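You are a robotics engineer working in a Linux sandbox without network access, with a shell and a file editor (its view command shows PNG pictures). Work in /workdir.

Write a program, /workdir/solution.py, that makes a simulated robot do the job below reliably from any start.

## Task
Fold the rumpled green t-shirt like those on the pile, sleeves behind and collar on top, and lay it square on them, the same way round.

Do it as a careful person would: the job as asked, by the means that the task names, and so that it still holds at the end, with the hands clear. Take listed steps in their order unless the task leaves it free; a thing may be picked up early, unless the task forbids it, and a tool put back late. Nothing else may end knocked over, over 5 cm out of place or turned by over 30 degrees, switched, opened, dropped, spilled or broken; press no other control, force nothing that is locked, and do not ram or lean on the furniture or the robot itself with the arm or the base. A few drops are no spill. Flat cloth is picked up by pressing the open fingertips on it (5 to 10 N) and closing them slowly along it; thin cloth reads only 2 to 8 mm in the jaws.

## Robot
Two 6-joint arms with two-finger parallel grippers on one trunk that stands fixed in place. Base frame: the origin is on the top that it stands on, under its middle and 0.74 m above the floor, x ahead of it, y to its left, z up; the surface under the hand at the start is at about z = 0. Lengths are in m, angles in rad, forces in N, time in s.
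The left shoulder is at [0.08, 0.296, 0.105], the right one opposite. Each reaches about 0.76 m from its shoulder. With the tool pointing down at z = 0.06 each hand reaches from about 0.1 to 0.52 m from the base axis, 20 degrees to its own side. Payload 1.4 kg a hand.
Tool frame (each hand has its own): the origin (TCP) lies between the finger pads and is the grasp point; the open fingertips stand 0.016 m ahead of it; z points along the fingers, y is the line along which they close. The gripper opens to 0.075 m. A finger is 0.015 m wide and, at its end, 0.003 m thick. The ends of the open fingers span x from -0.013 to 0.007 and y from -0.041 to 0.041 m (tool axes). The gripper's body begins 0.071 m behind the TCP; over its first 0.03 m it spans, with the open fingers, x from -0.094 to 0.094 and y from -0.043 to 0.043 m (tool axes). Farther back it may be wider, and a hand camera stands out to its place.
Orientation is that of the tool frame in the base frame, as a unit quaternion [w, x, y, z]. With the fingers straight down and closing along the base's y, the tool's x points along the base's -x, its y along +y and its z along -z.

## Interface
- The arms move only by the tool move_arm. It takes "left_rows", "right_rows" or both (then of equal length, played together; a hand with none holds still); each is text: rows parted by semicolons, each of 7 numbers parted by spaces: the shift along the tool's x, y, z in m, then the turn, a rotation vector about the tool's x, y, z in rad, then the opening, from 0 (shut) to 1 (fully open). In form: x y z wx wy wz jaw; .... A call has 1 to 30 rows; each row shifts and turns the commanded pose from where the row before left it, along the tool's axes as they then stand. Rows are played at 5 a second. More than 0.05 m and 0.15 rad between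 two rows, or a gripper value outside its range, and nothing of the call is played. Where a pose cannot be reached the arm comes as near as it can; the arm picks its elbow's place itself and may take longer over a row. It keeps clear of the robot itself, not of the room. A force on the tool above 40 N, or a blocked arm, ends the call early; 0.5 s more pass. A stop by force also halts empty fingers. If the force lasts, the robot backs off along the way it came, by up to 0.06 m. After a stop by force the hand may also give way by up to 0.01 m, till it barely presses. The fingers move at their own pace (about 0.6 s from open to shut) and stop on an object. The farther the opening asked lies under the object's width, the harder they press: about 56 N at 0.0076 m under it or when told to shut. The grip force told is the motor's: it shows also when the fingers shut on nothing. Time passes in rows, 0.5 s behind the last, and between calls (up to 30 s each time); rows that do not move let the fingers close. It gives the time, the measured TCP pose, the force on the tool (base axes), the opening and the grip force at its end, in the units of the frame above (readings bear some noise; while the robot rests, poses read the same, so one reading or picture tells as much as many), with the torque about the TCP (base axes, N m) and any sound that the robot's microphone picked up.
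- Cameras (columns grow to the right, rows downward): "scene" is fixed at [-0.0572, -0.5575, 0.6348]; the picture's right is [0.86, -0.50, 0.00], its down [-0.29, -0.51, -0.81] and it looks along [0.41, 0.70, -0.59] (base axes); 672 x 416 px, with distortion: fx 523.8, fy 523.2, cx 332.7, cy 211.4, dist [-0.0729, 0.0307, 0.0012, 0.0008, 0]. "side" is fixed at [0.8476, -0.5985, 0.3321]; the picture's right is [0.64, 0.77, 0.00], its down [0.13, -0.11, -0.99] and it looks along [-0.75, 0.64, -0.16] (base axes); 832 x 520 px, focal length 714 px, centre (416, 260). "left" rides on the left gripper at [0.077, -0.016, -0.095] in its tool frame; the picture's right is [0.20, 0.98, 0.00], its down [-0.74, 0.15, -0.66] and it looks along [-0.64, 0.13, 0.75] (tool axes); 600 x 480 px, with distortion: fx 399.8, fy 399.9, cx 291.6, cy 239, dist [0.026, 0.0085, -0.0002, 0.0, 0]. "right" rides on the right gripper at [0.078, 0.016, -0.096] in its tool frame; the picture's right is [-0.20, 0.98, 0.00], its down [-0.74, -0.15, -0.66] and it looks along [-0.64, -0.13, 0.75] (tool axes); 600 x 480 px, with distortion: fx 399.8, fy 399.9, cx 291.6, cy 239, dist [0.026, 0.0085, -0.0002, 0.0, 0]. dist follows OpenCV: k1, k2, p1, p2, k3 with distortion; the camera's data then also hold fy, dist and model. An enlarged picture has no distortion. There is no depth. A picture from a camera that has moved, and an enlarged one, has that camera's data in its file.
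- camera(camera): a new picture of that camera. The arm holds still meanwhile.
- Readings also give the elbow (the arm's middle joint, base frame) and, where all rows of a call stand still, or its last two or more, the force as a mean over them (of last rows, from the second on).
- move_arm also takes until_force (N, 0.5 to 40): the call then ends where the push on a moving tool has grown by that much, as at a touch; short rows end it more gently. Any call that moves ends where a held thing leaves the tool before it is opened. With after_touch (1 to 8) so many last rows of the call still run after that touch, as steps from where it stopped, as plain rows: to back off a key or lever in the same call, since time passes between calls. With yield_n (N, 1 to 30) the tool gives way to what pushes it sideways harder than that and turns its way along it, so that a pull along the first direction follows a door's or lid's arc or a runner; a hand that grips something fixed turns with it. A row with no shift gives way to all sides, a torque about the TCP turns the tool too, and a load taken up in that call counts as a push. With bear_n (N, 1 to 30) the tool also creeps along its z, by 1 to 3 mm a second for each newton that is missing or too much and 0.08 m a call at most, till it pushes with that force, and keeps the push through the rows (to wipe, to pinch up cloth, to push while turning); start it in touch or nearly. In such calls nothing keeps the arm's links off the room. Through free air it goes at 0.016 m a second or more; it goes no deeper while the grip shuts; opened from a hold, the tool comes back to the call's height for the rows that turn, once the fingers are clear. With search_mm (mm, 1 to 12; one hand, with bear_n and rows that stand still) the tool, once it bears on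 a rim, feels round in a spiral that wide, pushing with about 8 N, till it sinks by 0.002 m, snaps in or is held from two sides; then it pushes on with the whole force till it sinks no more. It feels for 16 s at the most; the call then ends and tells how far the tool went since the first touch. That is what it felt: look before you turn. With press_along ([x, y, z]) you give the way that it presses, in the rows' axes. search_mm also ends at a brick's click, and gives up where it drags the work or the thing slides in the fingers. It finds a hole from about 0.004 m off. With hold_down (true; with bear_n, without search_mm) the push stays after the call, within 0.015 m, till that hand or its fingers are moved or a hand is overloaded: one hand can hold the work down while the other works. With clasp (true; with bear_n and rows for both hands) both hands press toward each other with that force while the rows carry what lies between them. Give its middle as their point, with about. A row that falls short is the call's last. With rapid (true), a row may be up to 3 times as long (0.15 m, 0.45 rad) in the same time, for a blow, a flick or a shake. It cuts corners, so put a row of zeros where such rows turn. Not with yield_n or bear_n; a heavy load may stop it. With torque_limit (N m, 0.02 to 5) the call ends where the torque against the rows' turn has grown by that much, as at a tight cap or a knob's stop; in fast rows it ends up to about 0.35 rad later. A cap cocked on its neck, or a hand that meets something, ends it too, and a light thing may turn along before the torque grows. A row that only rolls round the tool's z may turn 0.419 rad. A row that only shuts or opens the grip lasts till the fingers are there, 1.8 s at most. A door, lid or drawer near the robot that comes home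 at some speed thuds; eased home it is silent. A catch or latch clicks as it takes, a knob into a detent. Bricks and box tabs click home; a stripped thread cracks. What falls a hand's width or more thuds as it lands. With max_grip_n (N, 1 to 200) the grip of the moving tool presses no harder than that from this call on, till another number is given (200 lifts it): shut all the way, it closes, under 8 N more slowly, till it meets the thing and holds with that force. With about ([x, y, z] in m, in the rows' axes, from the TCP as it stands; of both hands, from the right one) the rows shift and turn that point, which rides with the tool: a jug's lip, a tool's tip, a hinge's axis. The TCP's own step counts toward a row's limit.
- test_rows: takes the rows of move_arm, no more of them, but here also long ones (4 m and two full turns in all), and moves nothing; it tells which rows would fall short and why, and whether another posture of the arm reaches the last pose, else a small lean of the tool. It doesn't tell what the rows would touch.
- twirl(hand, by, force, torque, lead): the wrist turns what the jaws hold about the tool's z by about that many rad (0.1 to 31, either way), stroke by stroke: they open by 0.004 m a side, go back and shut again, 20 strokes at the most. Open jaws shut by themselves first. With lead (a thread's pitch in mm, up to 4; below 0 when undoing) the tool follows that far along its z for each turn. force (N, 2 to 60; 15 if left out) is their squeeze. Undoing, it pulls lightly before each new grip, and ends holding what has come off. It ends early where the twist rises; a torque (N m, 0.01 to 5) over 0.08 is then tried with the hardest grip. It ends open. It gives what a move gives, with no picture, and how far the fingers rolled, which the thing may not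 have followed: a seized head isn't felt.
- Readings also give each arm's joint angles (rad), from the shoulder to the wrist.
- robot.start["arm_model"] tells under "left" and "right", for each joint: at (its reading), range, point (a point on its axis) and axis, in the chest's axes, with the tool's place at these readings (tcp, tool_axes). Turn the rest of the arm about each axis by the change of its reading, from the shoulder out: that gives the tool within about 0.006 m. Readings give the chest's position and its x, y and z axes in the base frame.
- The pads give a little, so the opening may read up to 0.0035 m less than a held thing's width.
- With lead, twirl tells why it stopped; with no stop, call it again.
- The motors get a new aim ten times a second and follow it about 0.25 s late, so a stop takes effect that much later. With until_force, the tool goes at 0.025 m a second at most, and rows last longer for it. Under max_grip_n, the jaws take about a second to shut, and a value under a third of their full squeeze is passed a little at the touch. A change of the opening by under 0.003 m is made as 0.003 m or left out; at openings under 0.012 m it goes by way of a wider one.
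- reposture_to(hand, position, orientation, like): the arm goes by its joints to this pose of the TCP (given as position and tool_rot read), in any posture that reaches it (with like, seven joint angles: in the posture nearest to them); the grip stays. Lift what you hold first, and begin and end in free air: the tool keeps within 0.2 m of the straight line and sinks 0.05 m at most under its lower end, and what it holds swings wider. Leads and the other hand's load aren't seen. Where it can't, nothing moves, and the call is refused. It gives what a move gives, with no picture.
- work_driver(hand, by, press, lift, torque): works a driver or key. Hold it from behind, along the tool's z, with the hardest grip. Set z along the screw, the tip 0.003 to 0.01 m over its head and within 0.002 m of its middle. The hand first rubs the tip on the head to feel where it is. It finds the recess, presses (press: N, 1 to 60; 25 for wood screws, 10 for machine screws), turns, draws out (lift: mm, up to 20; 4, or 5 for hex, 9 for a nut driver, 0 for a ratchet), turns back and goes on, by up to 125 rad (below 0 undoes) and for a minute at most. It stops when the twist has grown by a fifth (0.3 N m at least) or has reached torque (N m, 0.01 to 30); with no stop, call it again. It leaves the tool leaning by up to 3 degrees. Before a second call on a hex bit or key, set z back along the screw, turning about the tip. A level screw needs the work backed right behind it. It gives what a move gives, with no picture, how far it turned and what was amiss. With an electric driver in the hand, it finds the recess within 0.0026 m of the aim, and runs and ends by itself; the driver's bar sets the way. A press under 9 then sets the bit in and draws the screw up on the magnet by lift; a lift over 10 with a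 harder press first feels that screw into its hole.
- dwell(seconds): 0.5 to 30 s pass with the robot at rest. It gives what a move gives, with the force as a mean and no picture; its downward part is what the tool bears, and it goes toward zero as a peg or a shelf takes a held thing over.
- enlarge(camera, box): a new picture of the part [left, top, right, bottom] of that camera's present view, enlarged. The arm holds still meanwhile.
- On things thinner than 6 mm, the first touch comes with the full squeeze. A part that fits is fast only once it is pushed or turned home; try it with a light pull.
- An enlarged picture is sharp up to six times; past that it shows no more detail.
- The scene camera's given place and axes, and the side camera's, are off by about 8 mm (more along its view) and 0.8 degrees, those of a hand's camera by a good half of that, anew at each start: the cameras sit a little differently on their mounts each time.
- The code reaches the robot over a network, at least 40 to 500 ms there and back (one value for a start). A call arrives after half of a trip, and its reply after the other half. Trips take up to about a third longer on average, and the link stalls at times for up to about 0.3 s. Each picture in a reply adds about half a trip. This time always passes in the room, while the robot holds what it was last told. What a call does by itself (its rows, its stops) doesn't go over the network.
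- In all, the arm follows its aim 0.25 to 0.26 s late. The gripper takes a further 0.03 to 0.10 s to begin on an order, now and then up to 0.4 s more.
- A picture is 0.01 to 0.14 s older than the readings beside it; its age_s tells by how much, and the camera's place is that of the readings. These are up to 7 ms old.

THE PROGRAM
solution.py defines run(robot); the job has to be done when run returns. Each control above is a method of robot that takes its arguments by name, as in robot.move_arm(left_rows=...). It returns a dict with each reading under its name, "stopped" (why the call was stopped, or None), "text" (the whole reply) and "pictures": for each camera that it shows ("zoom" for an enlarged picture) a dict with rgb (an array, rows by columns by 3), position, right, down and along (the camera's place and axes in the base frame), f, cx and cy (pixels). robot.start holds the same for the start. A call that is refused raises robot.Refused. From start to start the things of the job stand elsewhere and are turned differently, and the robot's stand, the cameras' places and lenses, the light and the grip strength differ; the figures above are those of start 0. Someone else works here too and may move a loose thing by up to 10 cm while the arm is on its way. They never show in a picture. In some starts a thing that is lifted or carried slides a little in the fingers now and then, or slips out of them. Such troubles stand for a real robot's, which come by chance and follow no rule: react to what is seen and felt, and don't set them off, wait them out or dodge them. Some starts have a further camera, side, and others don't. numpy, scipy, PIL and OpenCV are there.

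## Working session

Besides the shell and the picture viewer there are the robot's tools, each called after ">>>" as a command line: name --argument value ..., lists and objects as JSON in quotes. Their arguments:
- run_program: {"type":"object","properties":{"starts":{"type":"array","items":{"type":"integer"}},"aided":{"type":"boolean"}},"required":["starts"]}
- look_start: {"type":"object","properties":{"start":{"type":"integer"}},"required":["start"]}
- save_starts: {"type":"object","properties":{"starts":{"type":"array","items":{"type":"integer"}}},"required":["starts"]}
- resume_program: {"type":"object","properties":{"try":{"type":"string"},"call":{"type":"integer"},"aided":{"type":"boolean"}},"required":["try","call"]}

Start 0 reads:
clock: 0.0
left_position: [0.3852, 0.2225, 0.1409]
left_tool_rot: [-0.013, 0.001, 1.0, 0.004]
left_wrist_force: [1.5, -0.5, 0.2]
left_torque: [0.0, -0.01, 0.02]
left_finger_gap: 0.0751
left_grasp_force: 0.0
left_joint angles: [0.208, 0.449, 0.0, 1.215, 1.506, 1.574, 0.208]
left_elbow: [0.191, 0.272, 0.3429]
right_position: [0.398, -0.2964, 0.1282]
right_tool_rot: [-0.001, 0.0, 1.0, 0.003]
right_wrist_force: [-1.2, -0.1, -0.6]
right_torque: [-0.01, 0.01, 0.02]
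right_finger_gap: 0.0751
right_grasp_force: 0.1
right_joint angles: [0.007, 0.435, 0.0, 1.281, 1.426, 1.566, 0.007]
right_elbow: [0.1911, -0.2988, 0.3441]
chest position: [-0.0001, 0.0, 0.1049]
chest axes: [[1.0, 0.0, 0.0], [0.0, 1.0, 0.0], [0.0, 0.0, 1.0]]
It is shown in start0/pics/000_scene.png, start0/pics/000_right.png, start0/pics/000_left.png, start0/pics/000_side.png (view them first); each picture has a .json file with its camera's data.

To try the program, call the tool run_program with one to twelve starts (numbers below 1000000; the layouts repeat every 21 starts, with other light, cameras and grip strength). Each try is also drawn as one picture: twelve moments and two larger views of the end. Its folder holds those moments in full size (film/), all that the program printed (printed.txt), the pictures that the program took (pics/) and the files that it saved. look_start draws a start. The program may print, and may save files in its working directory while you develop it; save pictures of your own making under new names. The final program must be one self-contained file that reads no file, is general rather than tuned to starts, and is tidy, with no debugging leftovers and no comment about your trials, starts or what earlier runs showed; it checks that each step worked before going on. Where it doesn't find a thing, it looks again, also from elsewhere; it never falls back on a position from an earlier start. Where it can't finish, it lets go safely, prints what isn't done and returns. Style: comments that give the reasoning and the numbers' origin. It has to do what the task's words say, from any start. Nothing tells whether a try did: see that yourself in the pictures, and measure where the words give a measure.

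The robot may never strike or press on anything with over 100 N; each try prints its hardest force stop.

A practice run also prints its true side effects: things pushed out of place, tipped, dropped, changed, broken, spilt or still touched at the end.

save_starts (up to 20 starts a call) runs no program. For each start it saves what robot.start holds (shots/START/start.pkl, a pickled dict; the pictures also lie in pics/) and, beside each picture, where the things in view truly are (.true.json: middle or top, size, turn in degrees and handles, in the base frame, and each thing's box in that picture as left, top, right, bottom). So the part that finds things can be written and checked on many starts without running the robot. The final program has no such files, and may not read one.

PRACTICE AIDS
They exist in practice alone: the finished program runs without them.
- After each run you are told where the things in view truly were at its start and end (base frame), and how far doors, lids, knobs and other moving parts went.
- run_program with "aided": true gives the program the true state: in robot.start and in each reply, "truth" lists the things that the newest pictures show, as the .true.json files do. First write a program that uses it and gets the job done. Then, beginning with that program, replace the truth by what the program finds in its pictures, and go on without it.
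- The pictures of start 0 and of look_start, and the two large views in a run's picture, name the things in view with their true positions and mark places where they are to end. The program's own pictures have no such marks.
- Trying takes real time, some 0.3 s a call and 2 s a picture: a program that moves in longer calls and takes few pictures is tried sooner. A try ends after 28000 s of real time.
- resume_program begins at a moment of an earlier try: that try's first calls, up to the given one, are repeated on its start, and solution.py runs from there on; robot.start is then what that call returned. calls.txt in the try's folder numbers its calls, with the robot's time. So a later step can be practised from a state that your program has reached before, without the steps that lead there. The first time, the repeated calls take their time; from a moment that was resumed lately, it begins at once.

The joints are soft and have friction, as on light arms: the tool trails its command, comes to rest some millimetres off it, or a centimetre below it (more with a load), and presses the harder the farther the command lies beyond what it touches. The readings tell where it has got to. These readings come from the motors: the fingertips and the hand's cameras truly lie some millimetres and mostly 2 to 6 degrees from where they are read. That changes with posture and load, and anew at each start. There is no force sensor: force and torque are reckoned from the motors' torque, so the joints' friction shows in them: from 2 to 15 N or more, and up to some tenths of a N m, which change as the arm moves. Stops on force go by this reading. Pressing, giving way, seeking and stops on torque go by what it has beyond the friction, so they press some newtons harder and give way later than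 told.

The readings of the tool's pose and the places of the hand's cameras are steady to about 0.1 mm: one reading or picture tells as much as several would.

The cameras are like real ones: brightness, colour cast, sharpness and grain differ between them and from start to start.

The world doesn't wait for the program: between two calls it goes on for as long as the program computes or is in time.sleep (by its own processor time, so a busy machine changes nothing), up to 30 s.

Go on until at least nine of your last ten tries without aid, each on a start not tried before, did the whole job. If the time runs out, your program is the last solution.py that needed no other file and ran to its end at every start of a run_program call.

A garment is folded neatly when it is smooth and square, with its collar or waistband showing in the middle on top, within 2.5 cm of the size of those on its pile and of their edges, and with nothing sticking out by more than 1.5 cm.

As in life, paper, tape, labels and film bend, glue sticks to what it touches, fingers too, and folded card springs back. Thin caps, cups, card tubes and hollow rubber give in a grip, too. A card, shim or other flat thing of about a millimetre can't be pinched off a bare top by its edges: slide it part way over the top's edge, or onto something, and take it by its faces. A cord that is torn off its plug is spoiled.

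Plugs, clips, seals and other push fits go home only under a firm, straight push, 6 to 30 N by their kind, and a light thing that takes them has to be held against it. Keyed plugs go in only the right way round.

```bash
cd /workdir; ls -laR . | head -50; cat start0/pics/*.json; nproc; free -g; python3 -V; pip list 2>/dev/null
```

```text
.:
total 16
drwxr-xr-x  4 agent agent 4096 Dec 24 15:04 .
drwxr-xr-x 22 root  root  4096 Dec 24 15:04 ..
drwxr-xr-x  2 agent agent 4096 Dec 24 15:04 pics
drwxr-xr-x  3 agent agent 4096 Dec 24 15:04 start0

./pics:
total 8
drwxr-xr-x 2 agent agent 4096 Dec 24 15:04 .
drwxr-xr-x 4 agent agent 4096 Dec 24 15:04 ..

./start0:
total 12
drwxr-xr-x 3 agent agent 4096 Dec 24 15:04 .
drwxr-xr-x 4 agent agent 4096 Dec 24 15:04 ..
drwxr-xr-x 2 agent agent 4096 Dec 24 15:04 pics

./start0/pics:
total 1588
drwxr-xr-x 2 agent agent   4096 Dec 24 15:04 .
drwxr-xr-x 3 agent agent   4096 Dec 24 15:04 ..
-rw-r--r-- 1 agent agent    271 Jan  1  1970 000_left.json
-rw-r--r-- 1 agent agent 317527 Jan  1  1970 000_left.png
-rw-r--r-- 1 agent agent    273 Jan  1  1970 000_right.json
-rw-r--r-- 1 agent agent 382021 Jan  1  1970 000_right.png
-rw-r--r-- 1 agent agent    277 Jan  1  1970 000_scene.json
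-rw-r--r-- 1 agent agent 393685 Jan  1  1970 000_scene.png
-rw-r--r-- 1 agent agent    197 Jan  1  1970 000_side.json
-rw-r--r-- 1 agent agent 498636 Jan  1  1970 000_side.png
{"position": [0.3102, 0.2064, 0.2381], "right": [-0.2012, 0.9795, 0.0142], "down": [0.7554, 0.146, 0.6388], "along": [0.6237, 0.1392, -0.7692], "f": 399.8, "cx": 291.6, "cy": 239.0, "fy": 399.9, "dist": [0.026, 0.0085, -0.0002, 0.0, 0], "model": "radial", "age_s": 0.036}{"position": [0.3205, -0.2806, 0.2239], "right": [0.2042, 0.9789, 0.0063], "down": [0.7389, -0.1583, 0.655], "along": [0.6421, -0.1291, -0.7556], "f": 399.8, "cx": 291.6, "cy": 239.0, "fy": 399.9, "dist": [0.026, 0.0085, -0.0002, 0.0, 0], "model": "radial", "age_s": 0.023}{"position": [-0.0572, -0.5575, 0.6348], "right": [0.865, -0.5018, 0.0], "down": [-0.2937, -0.5063, -0.8108], "along": [0.4068, 0.7013, -0.5854], "f": 523.8, "cx": 332.7, "cy": 211.4, "fy": 523.2, "dist": [-0.0729, 0.0307, 0.0012, 0.0008, 0], "model": "radial", "age_s": 0.039}{"position": [0.8476, -0.5985, 0.3321], "right": [0.6437, 0.7653, 0.0], "down": [0.1255, -0.1056, -0.9865], "along": [-0.7549, 0.635, -0.1641], "f": 714.3, "cx": 416.0, "cy": 260.0, "age_s": 0.097}2
               total        used        free      shared  buff/cache   available
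Mem:               3           0           3           0           0           3
Swap:              0           0           0
Python 3.13.15
```

View /workdir/start0/pics/000_scene.png

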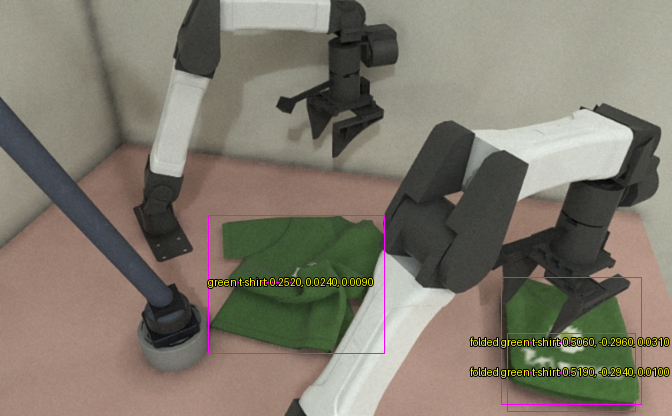

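View /workdir/start0/pics/000_right.png

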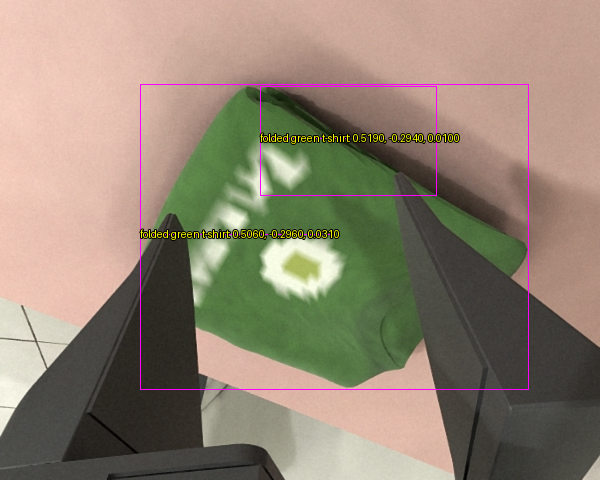

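View /workdir/start0/pics/000_left.png

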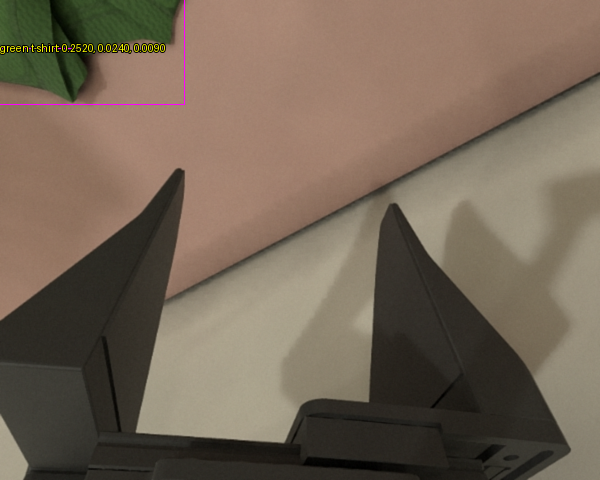

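View /workdir/start0/pics/000_side.png

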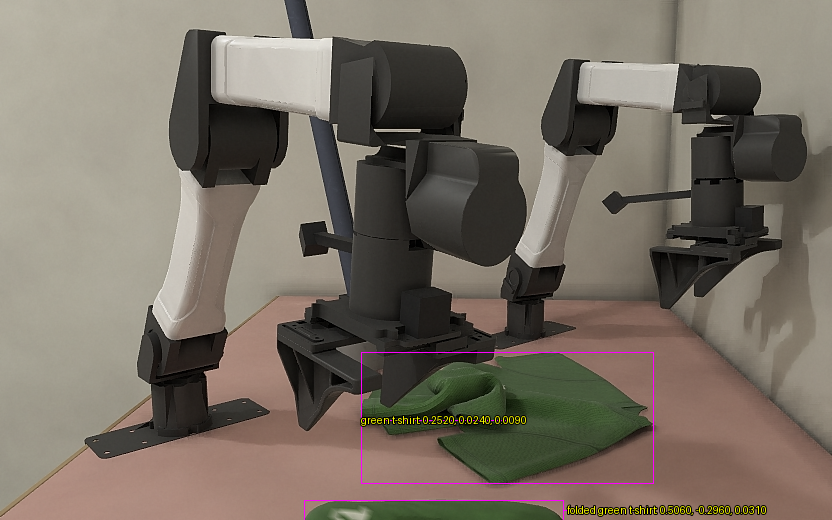

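>>> save_starts --starts '[0,1,2,3,4,5,6,7,8,9,10,11,12,13,14,15,16,17,18,19]'

```text
shots/0: start.pkl, pics/000_scene.true.json, pics/000_right.true.json, pics/000_left.true.json, pics/000_side.true.json
shots/1: start.pkl, pics/000_scene.true.json, pics/000_right.true.json, pics/000_left.true.json, pics/000_side.true.json
shots/2: start.pkl, pics/000_scene.true.json, pics/000_right.true.json, pics/000_left.true.json, pics/000_side.true.json
shots/3: start.pkl, pics/000_scene.true.json, pics/000_right.true.json, pics/000_left.true.json, pics/000_side.true.json
shots/4: start.pkl, pics/000_scene.true.json, pics/000_right.true.json, pics/000_left.true.json, pics/000_side.true.json
shots/5: start.pkl, pics/000_scene.true.json, pics/000_right.true.json, pics/000_left.true.json, pics/000_side.true.json
shots/6: start.pkl, pics/000_scene.true.json, pics/000_right.true.json, pics/000_left.true.json, pics/000_side.true.json
shots/7: start.pkl, pics/000_scene.true.json, pics/000_right.true.json, pics/000_left.true.json, pics/000_side.true.json
shots/8: start.pkl, pics/000_scene.true.json, pics/000_right.true.json, pics/000_left.true.json, pics/000_side.true.json
shots/9: start.pkl, pics/000_scene.true.json, pics/000_right.true.json, pics/000_left.true.json, pics/000_side.true.json
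shots/10: start.pkl, pics/000_scene.true.json, pics/000_right.true.json, pics/000_left.true.json, pics/000_side.true.json
shots/11: start.pkl, pics/000_scene.true.json, pics/000_right.true.json, pics/000_left.true.json, pics/000_side.true.json
shots/12: start.pkl, pics/000_scene.true.json, pics/000_right.true.json, pics/000_left.true.json, pics/000_side.true.json
shots/13: start.pkl, pics/000_scene.true.json, pics/000_right.true.json, pics/000_left.true.json, pics/000_side.true.json
shots/14: start.pkl, pics/000_scene.true.json, pics/000_right.true.json, pics/000_left.true.json, pics/000_side.true.json
shots/15: start.pkl, pics/000_scene.true.json, pics/000_right.true.json, pics/000_left.true.json, pics/000_side.true.json
shots/16: start.pkl, pics/000_scene.true.json, pics/000_right.true.json, pics/000_left.true.json, pics/000_side.true.json
shots/17: start.pkl, pics/000_scene.true.json, pics/000_right.true.json, pics/000_left.true.json, pics/000_side.true.json
shots/18: start.pkl, pics/000_scene.true.json, pics/000_right.true.json, pics/000_left.true.json, pics/000_side.true.json
shots/19: start.pkl, pics/000_scene.true.json, pics/000_right.true.json, pics/000_left.true.json, pics/000_side.true.json
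```

```bash
cd /workdir; ls -R shots | head -40; python3 -c "
import numpy, scipy, cv2, PIL; print(numpy.__version__, scipy.__version__, cv2.__version__, PIL.__version__)
import importlib
for m in ['matplotlib','sklearn','skimage','torch','numba','mujoco']:
    try: importlib.import_module(m); print(m,'ok')
    except Exception as e: print(m,'no')
"; which gcc g++ cc clang
```

```text
shots:
0
1
10
11
12
13
14
15
16
17
18
19
2
3
4
5
6
7
8
9

shots/0:
pics
start.pkl

shots/0/pics:
000_left.json
000_left.png
000_left.true.json
000_right.json
000_right.png
000_right.true.json
000_scene.json
000_scene.png
000_scene.true.json
000_side.json
000_side.png
000_side.true.json

2.3.5 1.16.1 4.12.0 12.3.0
matplotlib no
sklearn no
skimage no
torch no
numba no
mujoco okwhich: no gcc in (/usr/local/sbin:/usr/local/bin:/usr/sbin:/usr/bin:/sbin:/bin)
which: no g++ in (/usr/local/sbin:/usr/local/bin:/usr/sbin:/usr/bin:/sbin:/bin)
which: no cc in (/usr/local/sbin:/usr/local/bin:/usr/sbin:/usr/bin:/sbin:/bin)
which: no clang in (/usr/local/sbin:/usr/local/bin:/usr/sbin:/usr/bin:/sbin:/bin)
```

```bash
cd /workdir; cat shots/0/pics/000_scene.true.json; echo; python3 -c "
import pickle
d=pickle.load(open('shots/0/start.pkl','rb'))
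for k,v in d.items():
    if k=='pictures':
        for c,p in v.items(): print(c,{kk:(vv.shape if kk=='rgb' else vv) for kk,vv in p.items()})
    else: print(k,':',v)
"
for i in $(seq 0 19); do echo $i; python3 -c "
import json
for t in json.load(open('shots/$i/pics/000_scene.true.json')): print('  ',t)" ; done
```

```text
{"time_s": 0.0, "things": [{"name": "green t-shirt", "centre": [0.252, 0.024, 0.009], "corners": [[0.168, 0.248, 0.003], [0.054, 0.009, 0.002], [0.397, -0.131, 0.003], [0.426, 0.103, 0.007]], "top_z": 0.051, "own_corners": [[0.054, 0.009, 0.002], [0.245, -0.136, 0.002], [0.403, -0.12, 0.002], [0.18, 0.248, 0.003]], "lies_open": 0.64, "neck": [0.404, 0.105, 0.002], "box": [208, 215, 384, 353]}, {"name": "folded green t-shirt", "centre": [0.506, -0.296, 0.031], "size": [0.189, 0.229, 0.021], "yaw": -44.0, "tilt": 0, "foot_top_z": [0.021, 0.042], "box": [501, 277, 641, 404]}, {"name": "folded green t-shirt", "centre": [0.519, -0.294, 0.01], "size": [0.189, 0.229, 0.021], "yaw": -46.0, "tilt": 0, "foot_top_z": [-0.002, 0.022], "box": [507, 333, 635, 411]}]}
stopped : None
text : clock: 0.0
left_position: [0.3852, 0.2225, 0.1409]
left_tool_rot: [-0.013, 0.001, 1.0, 0.004]
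left_wrist_force: [1.5, -0.5, 0.2]
left_torque: [0.0, -0.01, 0.02]
left_finger_gap: 0.0751
left_grasp_force: 0.0
left_joint angles: [0.208, 0.449, 0.0, 1.215, 1.506, 1.574, 0.208]
left_elbow: [0.191, 0.272, 0.3429]
right_position: [0.398, -0.2964, 0.1282]
right_tool_rot: [-0.001, 0.0, 1.0, 0.003]
right_wrist_force: [-1.2, -0.1, -0.6]
right_torque: [-0.01, 0.01, 0.02]
right_finger_gap: 0.0751
right_grasp_force: 0.1
right_joint angles: [0.007, 0.435, 0.0, 1.281, 1.426, 1.566, 0.007]
right_elbow: [0.1911, -0.2988, 0.3441]
chest position: [-0.0001, 0.0, 0.1049]
chest axes: [[1.0, 0.0, 0.0], [0.0, 1.0, 0.0], [0.0, 0.0, 1.0]]
clock : 0.0
left_position : [0.3852, 0.2225, 0.1409]
left_tool_rot : [-0.013, 0.001, 1.0, 0.004]
left_wrist_force : [1.5, -0.5, 0.2]
left_torque : [0.0, -0.01, 0.02]
left_finger_gap : 0.0751
left_grasp_force : 0.0
left_joint angles : [0.208, 0.449, 0.0, 1.215, 1.506, 1.574, 0.208]
left_elbow : [0.191, 0.272, 0.3429]
right_position : [0.398, -0.2964, 0.1282]
right_tool_rot : [-0.001, 0.0, 1.0, 0.003]
right_wrist_force : [-1.2, -0.1, -0.6]
right_torque : [-0.01, 0.01, 0.02]
right_finger_gap : 0.0751
right_grasp_force : 0.1
right_joint angles : [0.007, 0.435, 0.0, 1.281, 1.426, 1.566, 0.007]
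right_elbow : [0.1911, -0.2988, 0.3441]
chest position : [-0.0001, 0.0, 0.1049]
chest axes : [[1.0, 0.0, 0.0], [0.0, 1.0, 0.0], [0.0, 0.0, 1.0]]
scene {'position': array([-0.0572, -0.5575,  0.6348]), 'right': array([ 0.865 , -0.5018,  0.    ]), 'down': array([-0.2937, -0.5063, -0.8108]), 'along': array([ 0.4068,  0.7013, -0.5854]), 'f': 523.8, 'cx': 332.7, 'cy': 211.4, 'fy': 523.2, 'dist': array([-0.0729,  0.0307,  0.0012,  0.0008,  0.    ]), 'model': 'radial', 'age_s': 0.039, 'rgb': (416, 672, 3)}
right {'position': array([ 0.3205, -0.2806,  0.2239]), 'right': array([0.2042, 0.9789, 0.0063]), 'down': array([ 0.7389, -0.1583,  0.655 ]), 'along': array([ 0.6421, -0.1291, -0.7556]), 'f': 399.8, 'cx': 291.6, 'cy': 239.0, 'fy': 399.9, 'dist': array([ 0.026 ,  0.0085, -0.0002,  0.    ,  0.    ]), 'model': 'radial', 'age_s': 0.023, 'rgb': (480, 600, 3)}
left {'position': array([0.3102, 0.2064, 0.2381]), 'right': array([-0.2012,  0.9795,  0.0142]), 'down': array([0.7554, 0.146 , 0.6388]), 'along': array([ 0.6237,  0.1392, -0.7692]), 'f': 399.8, 'cx': 291.6, 'cy': 239.0, 'fy': 399.9, 'dist': array([ 0.026 ,  0.0085, -0.0002,  0.    ,  0.    ]), 'model': 'radial', 'age_s': 0.036, 'rgb': (480, 600, 3)}
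side {'position': array([ 0.8476, -0.5985,  0.3321]), 'right': array([0.6437, 0.7653, 0.    ]), 'down': array([ 0.1255, -0.1056, -0.9865]), 'along': array([-0.7549,  0.635 , -0.1641]), 'f': 714.3, 'cx': 416.0, 'cy': 260.0, 'age_s': 0.097, 'rgb': (520, 832, 3)}
arm_model : {'left': {'at': [0.20787, 0.44803, 0.0, 1.21545, 1.50552, 1.57341, 0.20682], 'range': [[-2.58309, 3.01942], [-1.53589, 2.05949], [0.0, 0.0], [0.03491, 3.05433], [-1.53589, 1.53589], [0.03491, 3.10669], [-2.05949, 2.05949]], 'point': [[0.06, 0.3, -0.0409], [0.0796, 0.2958, 0.0], [0.0796, 0.2958, 0.0], [0.1915, 0.2722, 0.238], [0.4356, 0.2208, 0.275], [0.4723, 0.213, 0.2], [0.4327, 0.2215, 0.1658]], 'axis': [[0.0, 0.0, -1.0], [0.2064, 0.9785, 0.0], [0.0, 0.0, 0.0], [0.2064, 0.9785, 0.0], [0.2064, 0.9785, 0.0], [0.9781, -0.2063, -0.0276], [0.0264, -0.0083, 0.9996]], 'slides': [False, False, False, False, False, False, False], 'tcp': [0.3852, 0.2226, 0.036], 'tool_axes': [[-0.9997, 0.0009, 0.0264], [0.0011, 1.0, 0.0083], [-0.0264, 0.0083, -0.9996]]}, 'right': {'at': [0.00698, 0.43459, 0.0, 1.28194, 1.42646, 1.56469, 0.00768], 'range': [[-2.58309, 3.01942], [-1.53589, 2.05949], [0.0, 0.0], [0.03491, 3.05433], [-1.53589, 1.53589], [0.03491, 3.10669], [-2.05949, 2.05949]], 'point': [[0.06, -0.3, -0.0409], [0.08, -0.2998, 0.0], [0.08, -0.2998, 0.0], [0.1911, -0.2991, 0.2395], [0.4422, -0.2973, 0.2633], [0.4817, -0.297, 0.1893], [0.4421, -0.2971, 0.154]], 'axis': [[0.0, 0.0, 1.0], [-0.007, 1.0, 0.0], [0.0, 0.0, 0.0], [-0.007, 1.0, 0.0], [-0.007, 1.0, 0.0], [-1.0, -0.007, 0.0012], [-0.0013, 0.0061, -1.0]], 'slides': [False, False, False, False, False, False, False], 'tcp': [0.398, -0.2963, 0.0231], 'tool_axes': [[-1.0, 0.0007, 0.0013], [0.0007, 1.0, 0.0061], [-0.0013, 0.0061, -1.0]]}}
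0
   time_s
   things
1
   time_s
   things
2
   time_s
   things
3
   time_s
   things
4
   time_s
   things
5
   time_s
   things
6
   time_s
   things
7
   time_s
   things
8
   time_s
   things
9
   time_s
   things
10
   time_s
   things
11
   time_s
   things
12
   time_s
   things
13
   time_s
   things
14
   time_s
   things
15
   time_s
   things
16
   time_s
   things
17
   time_s
   things
18
   time_s
   things
19
   time_s
   things
```

>>> save_starts --starts '[20,21,22,23,24,25,26,27,28,29,30,31,32,33,34,35,36,37,38,39]'

```text
shots/20: start.pkl, pics/000_scene.true.json, pics/000_right.true.json, pics/000_left.true.json, pics/000_side.true.json
shots/21: start.pkl, pics/000_scene.true.json, pics/000_right.true.json, pics/000_left.true.json, pics/000_side.true.json
shots/22: start.pkl, pics/000_scene.true.json, pics/000_right.true.json, pics/000_left.true.json, pics/000_side.true.json
shots/23: start.pkl, pics/000_scene.true.json, pics/000_right.true.json, pics/000_left.true.json, pics/000_side.true.json
shots/24: start.pkl, pics/000_scene.true.json, pics/000_right.true.json, pics/000_left.true.json, pics/000_side.true.json
shots/25: start.pkl, pics/000_scene.true.json, pics/000_right.true.json, pics/000_left.true.json, pics/000_side.true.json
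shots/26: start.pkl, pics/000_scene.true.json, pics/000_right.true.json, pics/000_left.true.json, pics/000_side.true.json
shots/27: start.pkl, pics/000_scene.true.json, pics/000_right.true.json, pics/000_left.true.json, pics/000_side.true.json
shots/28: start.pkl, pics/000_scene.true.json, pics/000_right.true.json, pics/000_left.true.json, pics/000_side.true.json
shots/29: start.pkl, pics/000_scene.true.json, pics/000_right.true.json, pics/000_left.true.json, pics/000_side.true.json
shots/30: start.pkl, pics/000_scene.true.json, pics/000_right.true.json, pics/000_left.true.json, pics/000_side.true.json
shots/31: start.pkl, pics/000_scene.true.json, pics/000_right.true.json, pics/000_left.true.json, pics/000_side.true.json
shots/32: start.pkl, pics/000_scene.true.json, pics/000_right.true.json, pics/000_left.true.json, pics/000_side.true.json
shots/33: start.pkl, pics/000_scene.true.json, pics/000_right.true.json, pics/000_left.true.json, pics/000_side.true.json
shots/34: start.pkl, pics/000_scene.true.json, pics/000_right.true.json, pics/000_left.true.json, pics/000_side.true.json
shots/35: start.pkl, pics/000_scene.true.json, pics/000_right.true.json, pics/000_left.true.json, pics/000_side.true.json
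shots/36: start.pkl, pics/000_scene.true.json, pics/000_right.true.json, pics/000_left.true.json, pics/000_side.true.json
shots/37: start.pkl, pics/000_scene.true.json, pics/000_right.true.json, pics/000_left.true.json, pics/000_side.true.json
shots/38: start.pkl, pics/000_scene.true.json, pics/000_right.true.json, pics/000_left.true.json, pics/000_side.true.json
shots/39: start.pkl, pics/000_scene.true.json, pics/000_right.true.json, pics/000_left.true.json, pics/000_side.true.json
```

```bash
cd /workdir; cat > sheet.py <<'E'
import sys, cv2, numpy as np
def sheet(files, out, cols=3, w=None, labels=None):
    ims=[cv2.imread(f) if isinstance(f,str) else f for f in files]
    if w is None: w=ims[0].shape[1]
    ims=[cv2.resize(i,(w,int(i.shape[0]*w/i.shape[1])),interpolation=cv2.INTER_AREA) for i in ims]
    h=max(i.shape[0] for i in ims)
    rows=(len(ims)+cols-1)//cols
    S=np.zeros((rows*h,cols*w,3),np.uint8)
    for k,i in enumerate(ims):
        r,c=divmod(k,cols); S[r*h:r*h+i.shape[0],c*w:c*w+w]=i
        l=labels[k] if labels else (files[k][-28:] if isinstance(files[k],str) else str(k))
        cv2.putText(S,l,(c*w+4,r*h+14),0,0.45,(0,255,255),1,cv2.LINE_AA)
    cv2.imwrite(out,S)
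if __name__=='__main__':
    sheet(sys.argv[4:],sys.argv[1],int(sys.argv[2]),int(sys.argv[3]))
E
mkdir -p v; python3 sheet.py v/a.png 3 640 $(for i in $(seq 0 11); do echo shots/$i/pics/000_scene.png; done); python3 sheet.py v/b.png 3 640 $(for i in $(seq 12 23); do echo shots/$i/pics/000_scene.png; done)
python3 - <<'E'
import json,glob,pickle
for i in range(40):
    T={}
    for f in glob.glob(f'shots/{i}/pics/*.true.json'):
        for t in json.load(open(f))['things']: T[(t['name'],tuple(t['centre']))]=t
    d=pickle.load(open(f'shots/{i}/start.pkl','rb'))
    s=f'{i} '
    for k,t in sorted(T.items(),key=lambda kv:(kv[0][0],-kv[0][1][2])):
        if 'folded' in k[0]: s+=f" | {t['centre']} {t['size']} {t['yaw']}" 
        else: s+=f" | {k[0]} {t['centre']} open {t.get('lies_open')} top {t.get('top_z')}"
    print(s, d['arm_model']['left']['point'][0], d['pictures']['scene']['position'])
E
```

```text
0  | [0.506, -0.296, 0.031] [0.189, 0.229, 0.021] -44.0 | [0.519, -0.294, 0.01] [0.189, 0.229, 0.021] -46.0 | green t-shirt [0.252, 0.024, 0.009] open 0.64 top 0.051 [0.06, 0.3, -0.0409] [-0.0572 -0.5575  0.6348]
1  | [0.506, -0.296, 0.031] [0.189, 0.229, 0.021] -44.0 | [0.519, -0.294, 0.01] [0.189, 0.229, 0.021] -46.0 | green t-shirt [0.238, 0.058, 0.009] open 0.63 top 0.051 [0.06, 0.3, -0.0409] [-0.033  -0.605   0.6002]
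2  | [0.248, -0.467, 0.031] [0.189, 0.229, 0.021] -89.0 | [0.259, -0.474, 0.01] [0.189, 0.229, 0.021] -91.0 | green t-shirt [0.291, -0.058, 0.009] open 0.63 top 0.051 [0.06, 0.3, -0.0409] [-0.1978 -0.4025  0.7344]
3  | [0.298, -0.417, 0.031] [0.189, 0.229, 0.021] -89.0 | [0.309, -0.424, 0.01] [0.189, 0.229, 0.021] -91.0 | green t-shirt [0.274, -0.023, 0.009] open 0.64 top 0.051 [0.06, 0.3, -0.0409] [-0.0067 -0.5294  0.7144]
4  | [0.541, -0.331, 0.031] [0.189, 0.229, 0.021] -44.0 | [0.554, -0.329, 0.01] [0.189, 0.229, 0.021] -46.0 | green t-shirt [0.243, 0.03, 0.009] open 0.63 top 0.051 [0.06, 0.3, -0.0409] [ 0.0033 -0.5162  0.6899]
5  | [0.506, -0.296, 0.031] [0.189, 0.229, 0.021] -44.0 | [0.519, -0.294, 0.01] [0.189, 0.229, 0.021] -46.0 | green t-shirt [0.228, -0.015, 0.009] open 0.64 top 0.051 [0.06, 0.3, -0.0409] [-0.0992 -0.5583  0.5861]
6  | [0.506, -0.296, 0.031] [0.189, 0.229, 0.021] -44.0 | [0.519, -0.294, 0.01] [0.189, 0.229, 0.021] -46.0 | green t-shirt [0.289, 0.022, 0.009] open 0.64 top 0.051 [0.06, 0.3, -0.0409] [ 0.7925 -0.5379  0.56  ]
7  | [0.506, -0.296, 0.031] [0.189, 0.229, 0.021] -44.0 | [0.519, -0.294, 0.01] [0.189, 0.229, 0.021] -46.0 | green t-shirt [0.238, 0.024, 0.009] open 0.64 top 0.051 [0.06, 0.3, -0.0409] [ 0.7972 -0.4295  0.6726]
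8  | [0.506, -0.296, 0.031] [0.189, 0.229, 0.021] -44.0 | [0.519, -0.294, 0.01] [0.189, 0.229, 0.021] -46.0 | green t-shirt [0.244, -0.036, 0.009] open 0.64 top 0.051 [0.06, 0.3, -0.0409] [-0.0342 -0.523   0.6797]
9  | [0.198, -0.517, 0.031] [0.189, 0.229, 0.021] -89.0 | [0.209, -0.524, 0.01] [0.189, 0.229, 0.021] -91.0 | green t-shirt [0.221, -0.092, 0.009] open 0.64 top 0.051 [0.06, 0.3, -0.0409] [-0.1464 -0.4048  0.788 ]
10  | [0.298, -0.417, 0.031] [0.189, 0.229, 0.021] -89.0 | [0.309, -0.424, 0.01] [0.189, 0.229, 0.021] -91.0 | green t-shirt [0.291, 0.029, 0.009] open 0.64 top 0.051 [0.06, 0.3, -0.0409] [-0.0746 -0.5216  0.6816]
11  | [0.541, -0.331, 0.031] [0.189, 0.229, 0.021] -44.0 | [0.554, -0.329, 0.01] [0.189, 0.229, 0.021] -46.0 | green t-shirt [0.269, -0.09, 0.009] open 0.64 top 0.051 [0.06, 0.3, -0.0409] [-0.0528 -0.3617  0.7551]
12  | [0.506, -0.296, 0.031] [0.189, 0.229, 0.021] -44.0 | [0.519, -0.294, 0.01] [0.189, 0.229, 0.021] -46.0 | green t-shirt [0.219, -0.058, 0.009] open 0.64 top 0.051 [0.06, 0.3, -0.0409] [-0.1078 -0.4001  0.7273]
13  | [0.506, -0.296, 0.031] [0.189, 0.229, 0.021] -44.0 | [0.519, -0.294, 0.01] [0.189, 0.229, 0.021] -46.0 | green t-shirt [0.229, -0.064, 0.009] open 0.64 top 0.051 [0.06, 0.3, -0.0409] [ 0.7222 -0.4426  0.715 ]
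14  | [0.506, -0.296, 0.031] [0.189, 0.229, 0.021] -44.0 | [0.519, -0.294, 0.01] [0.189, 0.229, 0.021] -46.0 | green t-shirt [0.235, 0.057, 0.009] open 0.63 top 0.051 [0.06, 0.3, -0.0409] [-0.3212 -0.7622  0.7832]
15  | [0.506, -0.296, 0.031] [0.189, 0.229, 0.021] -44.0 | [0.519, -0.294, 0.01] [0.189, 0.229, 0.021] -46.0 | green t-shirt [0.265, 0.02, 0.009] open 0.64 top 0.051 [0.06, 0.3, -0.0409] [ 0.2325 -0.4716  0.8339]
16  | [0.298, -0.417, 0.031] [0.189, 0.229, 0.021] -89.0 | [0.309, -0.424, 0.01] [0.189, 0.229, 0.021] -91.0 | green t-shirt [0.282, 0.003, 0.009] open 0.64 top 0.051 [0.06, 0.3, -0.0409] [-0.2434 -0.442   0.6221]
17  | [0.198, -0.517, 0.031] [0.189, 0.229, 0.021] -89.0 | green t-shirt [0.279, -0.172, 0.009] open 0.64 top 0.051 [0.06, 0.3, -0.0409] [-0.1728 -0.3211  0.8186]
18  | [0.506, -0.296, 0.031] [0.189, 0.229, 0.021] -44.0 | [0.519, -0.294, 0.01] [0.189, 0.229, 0.021] -46.0 | green t-shirt [0.208, -0.052, 0.009] open 0.63 top 0.051 [0.06, 0.3, -0.0409] [-0.0366 -0.592   0.5919]
19  | [0.298, -0.417, 0.031] [0.189, 0.229, 0.021] -89.0 | [0.309, -0.424, 0.01] [0.189, 0.229, 0.021] -91.0 | green t-shirt [0.3, 0.038, 0.009] open 0.64 top 0.051 [0.06, 0.3, -0.0409] [ 0.2841 -0.6689  0.5921]
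20  | [0.506, -0.296, 0.031] [0.189, 0.229, 0.021] -44.0 | [0.519, -0.294, 0.01] [0.189, 0.229, 0.021] -46.0 | green t-shirt [0.235, 0.037, 0.009] open 0.63 top 0.051 [0.06, 0.3, -0.0409] [ 0.1023 -0.4758  0.8007]
21  | [0.506, -0.296, 0.031] [0.189, 0.229, 0.021] -44.0 | [0.519, -0.294, 0.01] [0.189, 0.229, 0.021] -46.0 | green t-shirt [0.252, 0.024, 0.009] open 0.64 top 0.051 [0.06, 0.3, -0.0409] [-0.2612 -0.8194  0.7652]
22  | [0.506, -0.296, 0.031] [0.189, 0.229, 0.021] -44.0 | [0.519, -0.294, 0.01] [0.189, 0.229, 0.021] -46.0 | green t-shirt [0.238, 0.058, 0.009] open 0.63 top 0.051 [0.06, 0.3, -0.0409] [ 0.0299 -0.5709  0.686 ]
23  | [0.248, -0.467, 0.031] [0.189, 0.229, 0.021] -89.0 | [0.259, -0.474, 0.01] [0.189, 0.229, 0.021] -91.0 | green t-shirt [0.291, -0.058, 0.009] open 0.63 top 0.051 [0.06, 0.3, -0.0409] [-0.0451 -0.3925  0.8264]
24  | [0.298, -0.417, 0.031] [0.189, 0.229, 0.021] -89.0 | [0.309, -0.424, 0.01] [0.189, 0.229, 0.021] -91.0 | green t-shirt [0.274, -0.023, 0.009] open 0.64 top 0.051 [0.06, 0.3, -0.0409] [-0.1217 -0.5504  0.62  ]
25  | [0.541, -0.331, 0.031] [0.189, 0.229, 0.021] -44.0 | [0.554, -0.329, 0.01] [0.189, 0.229, 0.021] -46.0 | green t-shirt [0.243, 0.03, 0.009] open 0.63 top 0.051 [0.06, 0.3, -0.0409] [ 0.8564 -0.4142  0.6154]
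26  | [0.506, -0.296, 0.031] [0.189, 0.229, 0.021] -44.0 | [0.519, -0.294, 0.01] [0.189, 0.229, 0.021] -46.0 | green t-shirt [0.228, -0.015, 0.009] open 0.64 top 0.051 [0.06, 0.3, -0.0409] [-0.0892 -0.5309  0.6201]
27  | [0.506, -0.296, 0.031] [0.189, 0.229, 0.021] -44.0 | [0.519, -0.294, 0.01] [0.189, 0.229, 0.021] -46.0 | green t-shirt [0.289, 0.022, 0.009] open 0.64 top 0.051 [0.06, 0.3, -0.0409] [ 0.9121 -0.339   0.6061]
28  | [0.506, -0.296, 0.031] [0.189, 0.229, 0.021] -44.0 | [0.519, -0.294, 0.01] [0.189, 0.229, 0.021] -46.0 | green t-shirt [0.238, 0.024, 0.009] open 0.64 top 0.051 [0.06, 0.3, -0.0409] [-0.0933 -0.8197  0.8943]
29  | [0.506, -0.296, 0.031] [0.189, 0.229, 0.021] -44.0 | [0.519, -0.294, 0.01] [0.189, 0.229, 0.021] -46.0 | green t-shirt [0.244, -0.036, 0.009] open 0.64 top 0.051 [0.06, 0.3, -0.0409] [-0.149  -0.4885  0.6141]
30  | [0.198, -0.517, 0.031] [0.189, 0.229, 0.021] -89.0 | [0.209, -0.524, 0.01] [0.189, 0.229, 0.021] -91.0 | green t-shirt [0.221, -0.092, 0.009] open 0.64 top 0.051 [0.06, 0.3, -0.0409] [-0.2839 -0.3158  0.7459]
31  | [0.298, -0.417, 0.031] [0.189, 0.229, 0.021] -89.0 | [0.309, -0.424, 0.01] [0.189, 0.229, 0.021] -91.0 | green t-shirt [0.291, 0.029, 0.009] open 0.64 top 0.051 [0.06, 0.3, -0.0409] [-0.0602 -0.551   0.6581]
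32  | [0.541, -0.331, 0.031] [0.189, 0.229, 0.021] -44.0 | [0.554, -0.329, 0.01] [0.189, 0.229, 0.021] -46.0 | green t-shirt [0.269, -0.09, 0.009] open 0.64 top 0.051 [0.06, 0.3, -0.0409] [-0.1347 -0.3364  0.7053]
33  | [0.506, -0.296, 0.031] [0.189, 0.229, 0.021] -44.0 | [0.519, -0.294, 0.01] [0.189, 0.229, 0.021] -46.0 | green t-shirt [0.219, -0.058, 0.009] open 0.64 top 0.051 [0.06, 0.3, -0.0409] [ 0.5834 -0.4706  0.775 ]
34  | [0.506, -0.296, 0.031] [0.189, 0.229, 0.021] -44.0 | [0.519, -0.294, 0.01] [0.189, 0.229, 0.021] -46.0 | green t-shirt [0.229, -0.064, 0.009] open 0.64 top 0.051 [0.06, 0.3, -0.0409] [-0.1425 -0.482   0.621 ]
35  | [0.506, -0.296, 0.031] [0.189, 0.229, 0.021] -44.0 | [0.519, -0.294, 0.01] [0.189, 0.229, 0.021] -46.0 | green t-shirt [0.235, 0.057, 0.009] open 0.63 top 0.051 [0.06, 0.3, -0.0409] [-0.0556 -0.5567  0.6426]
36  | [0.506, -0.296, 0.031] [0.189, 0.229, 0.021] -44.0 | [0.519, -0.294, 0.01] [0.189, 0.229, 0.021] -46.0 | green t-shirt [0.265, 0.02, 0.009] open 0.64 top 0.051 [0.06, 0.3, -0.0409] [-0.0579 -0.5122  0.682 ]
37  | [0.298, -0.417, 0.031] [0.189, 0.229, 0.021] -89.0 | [0.309, -0.424, 0.01] [0.189, 0.229, 0.021] -91.0 | green t-shirt [0.282, 0.003, 0.009] open 0.64 top 0.051 [0.06, 0.3, -0.0409] [-0.2104 -0.5043  0.5881]
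38  | [0.198, -0.517, 0.031] [0.189, 0.229, 0.021] -89.0 | green t-shirt [0.279, -0.172, 0.009] open 0.64 top 0.051 [0.06, 0.3, -0.0409] [-0.2484 -0.4538  0.6721]
39  | [0.506, -0.296, 0.031] [0.189, 0.229, 0.021] -44.0 | [0.519, -0.294, 0.01] [0.189, 0.229, 0.021] -46.0 | green t-shirt [0.208, -0.052, 0.009] open 0.63 top 0.051 [0.06, 0.3, -0.0409] [-0.0479 -0.3867  0.7793]
```

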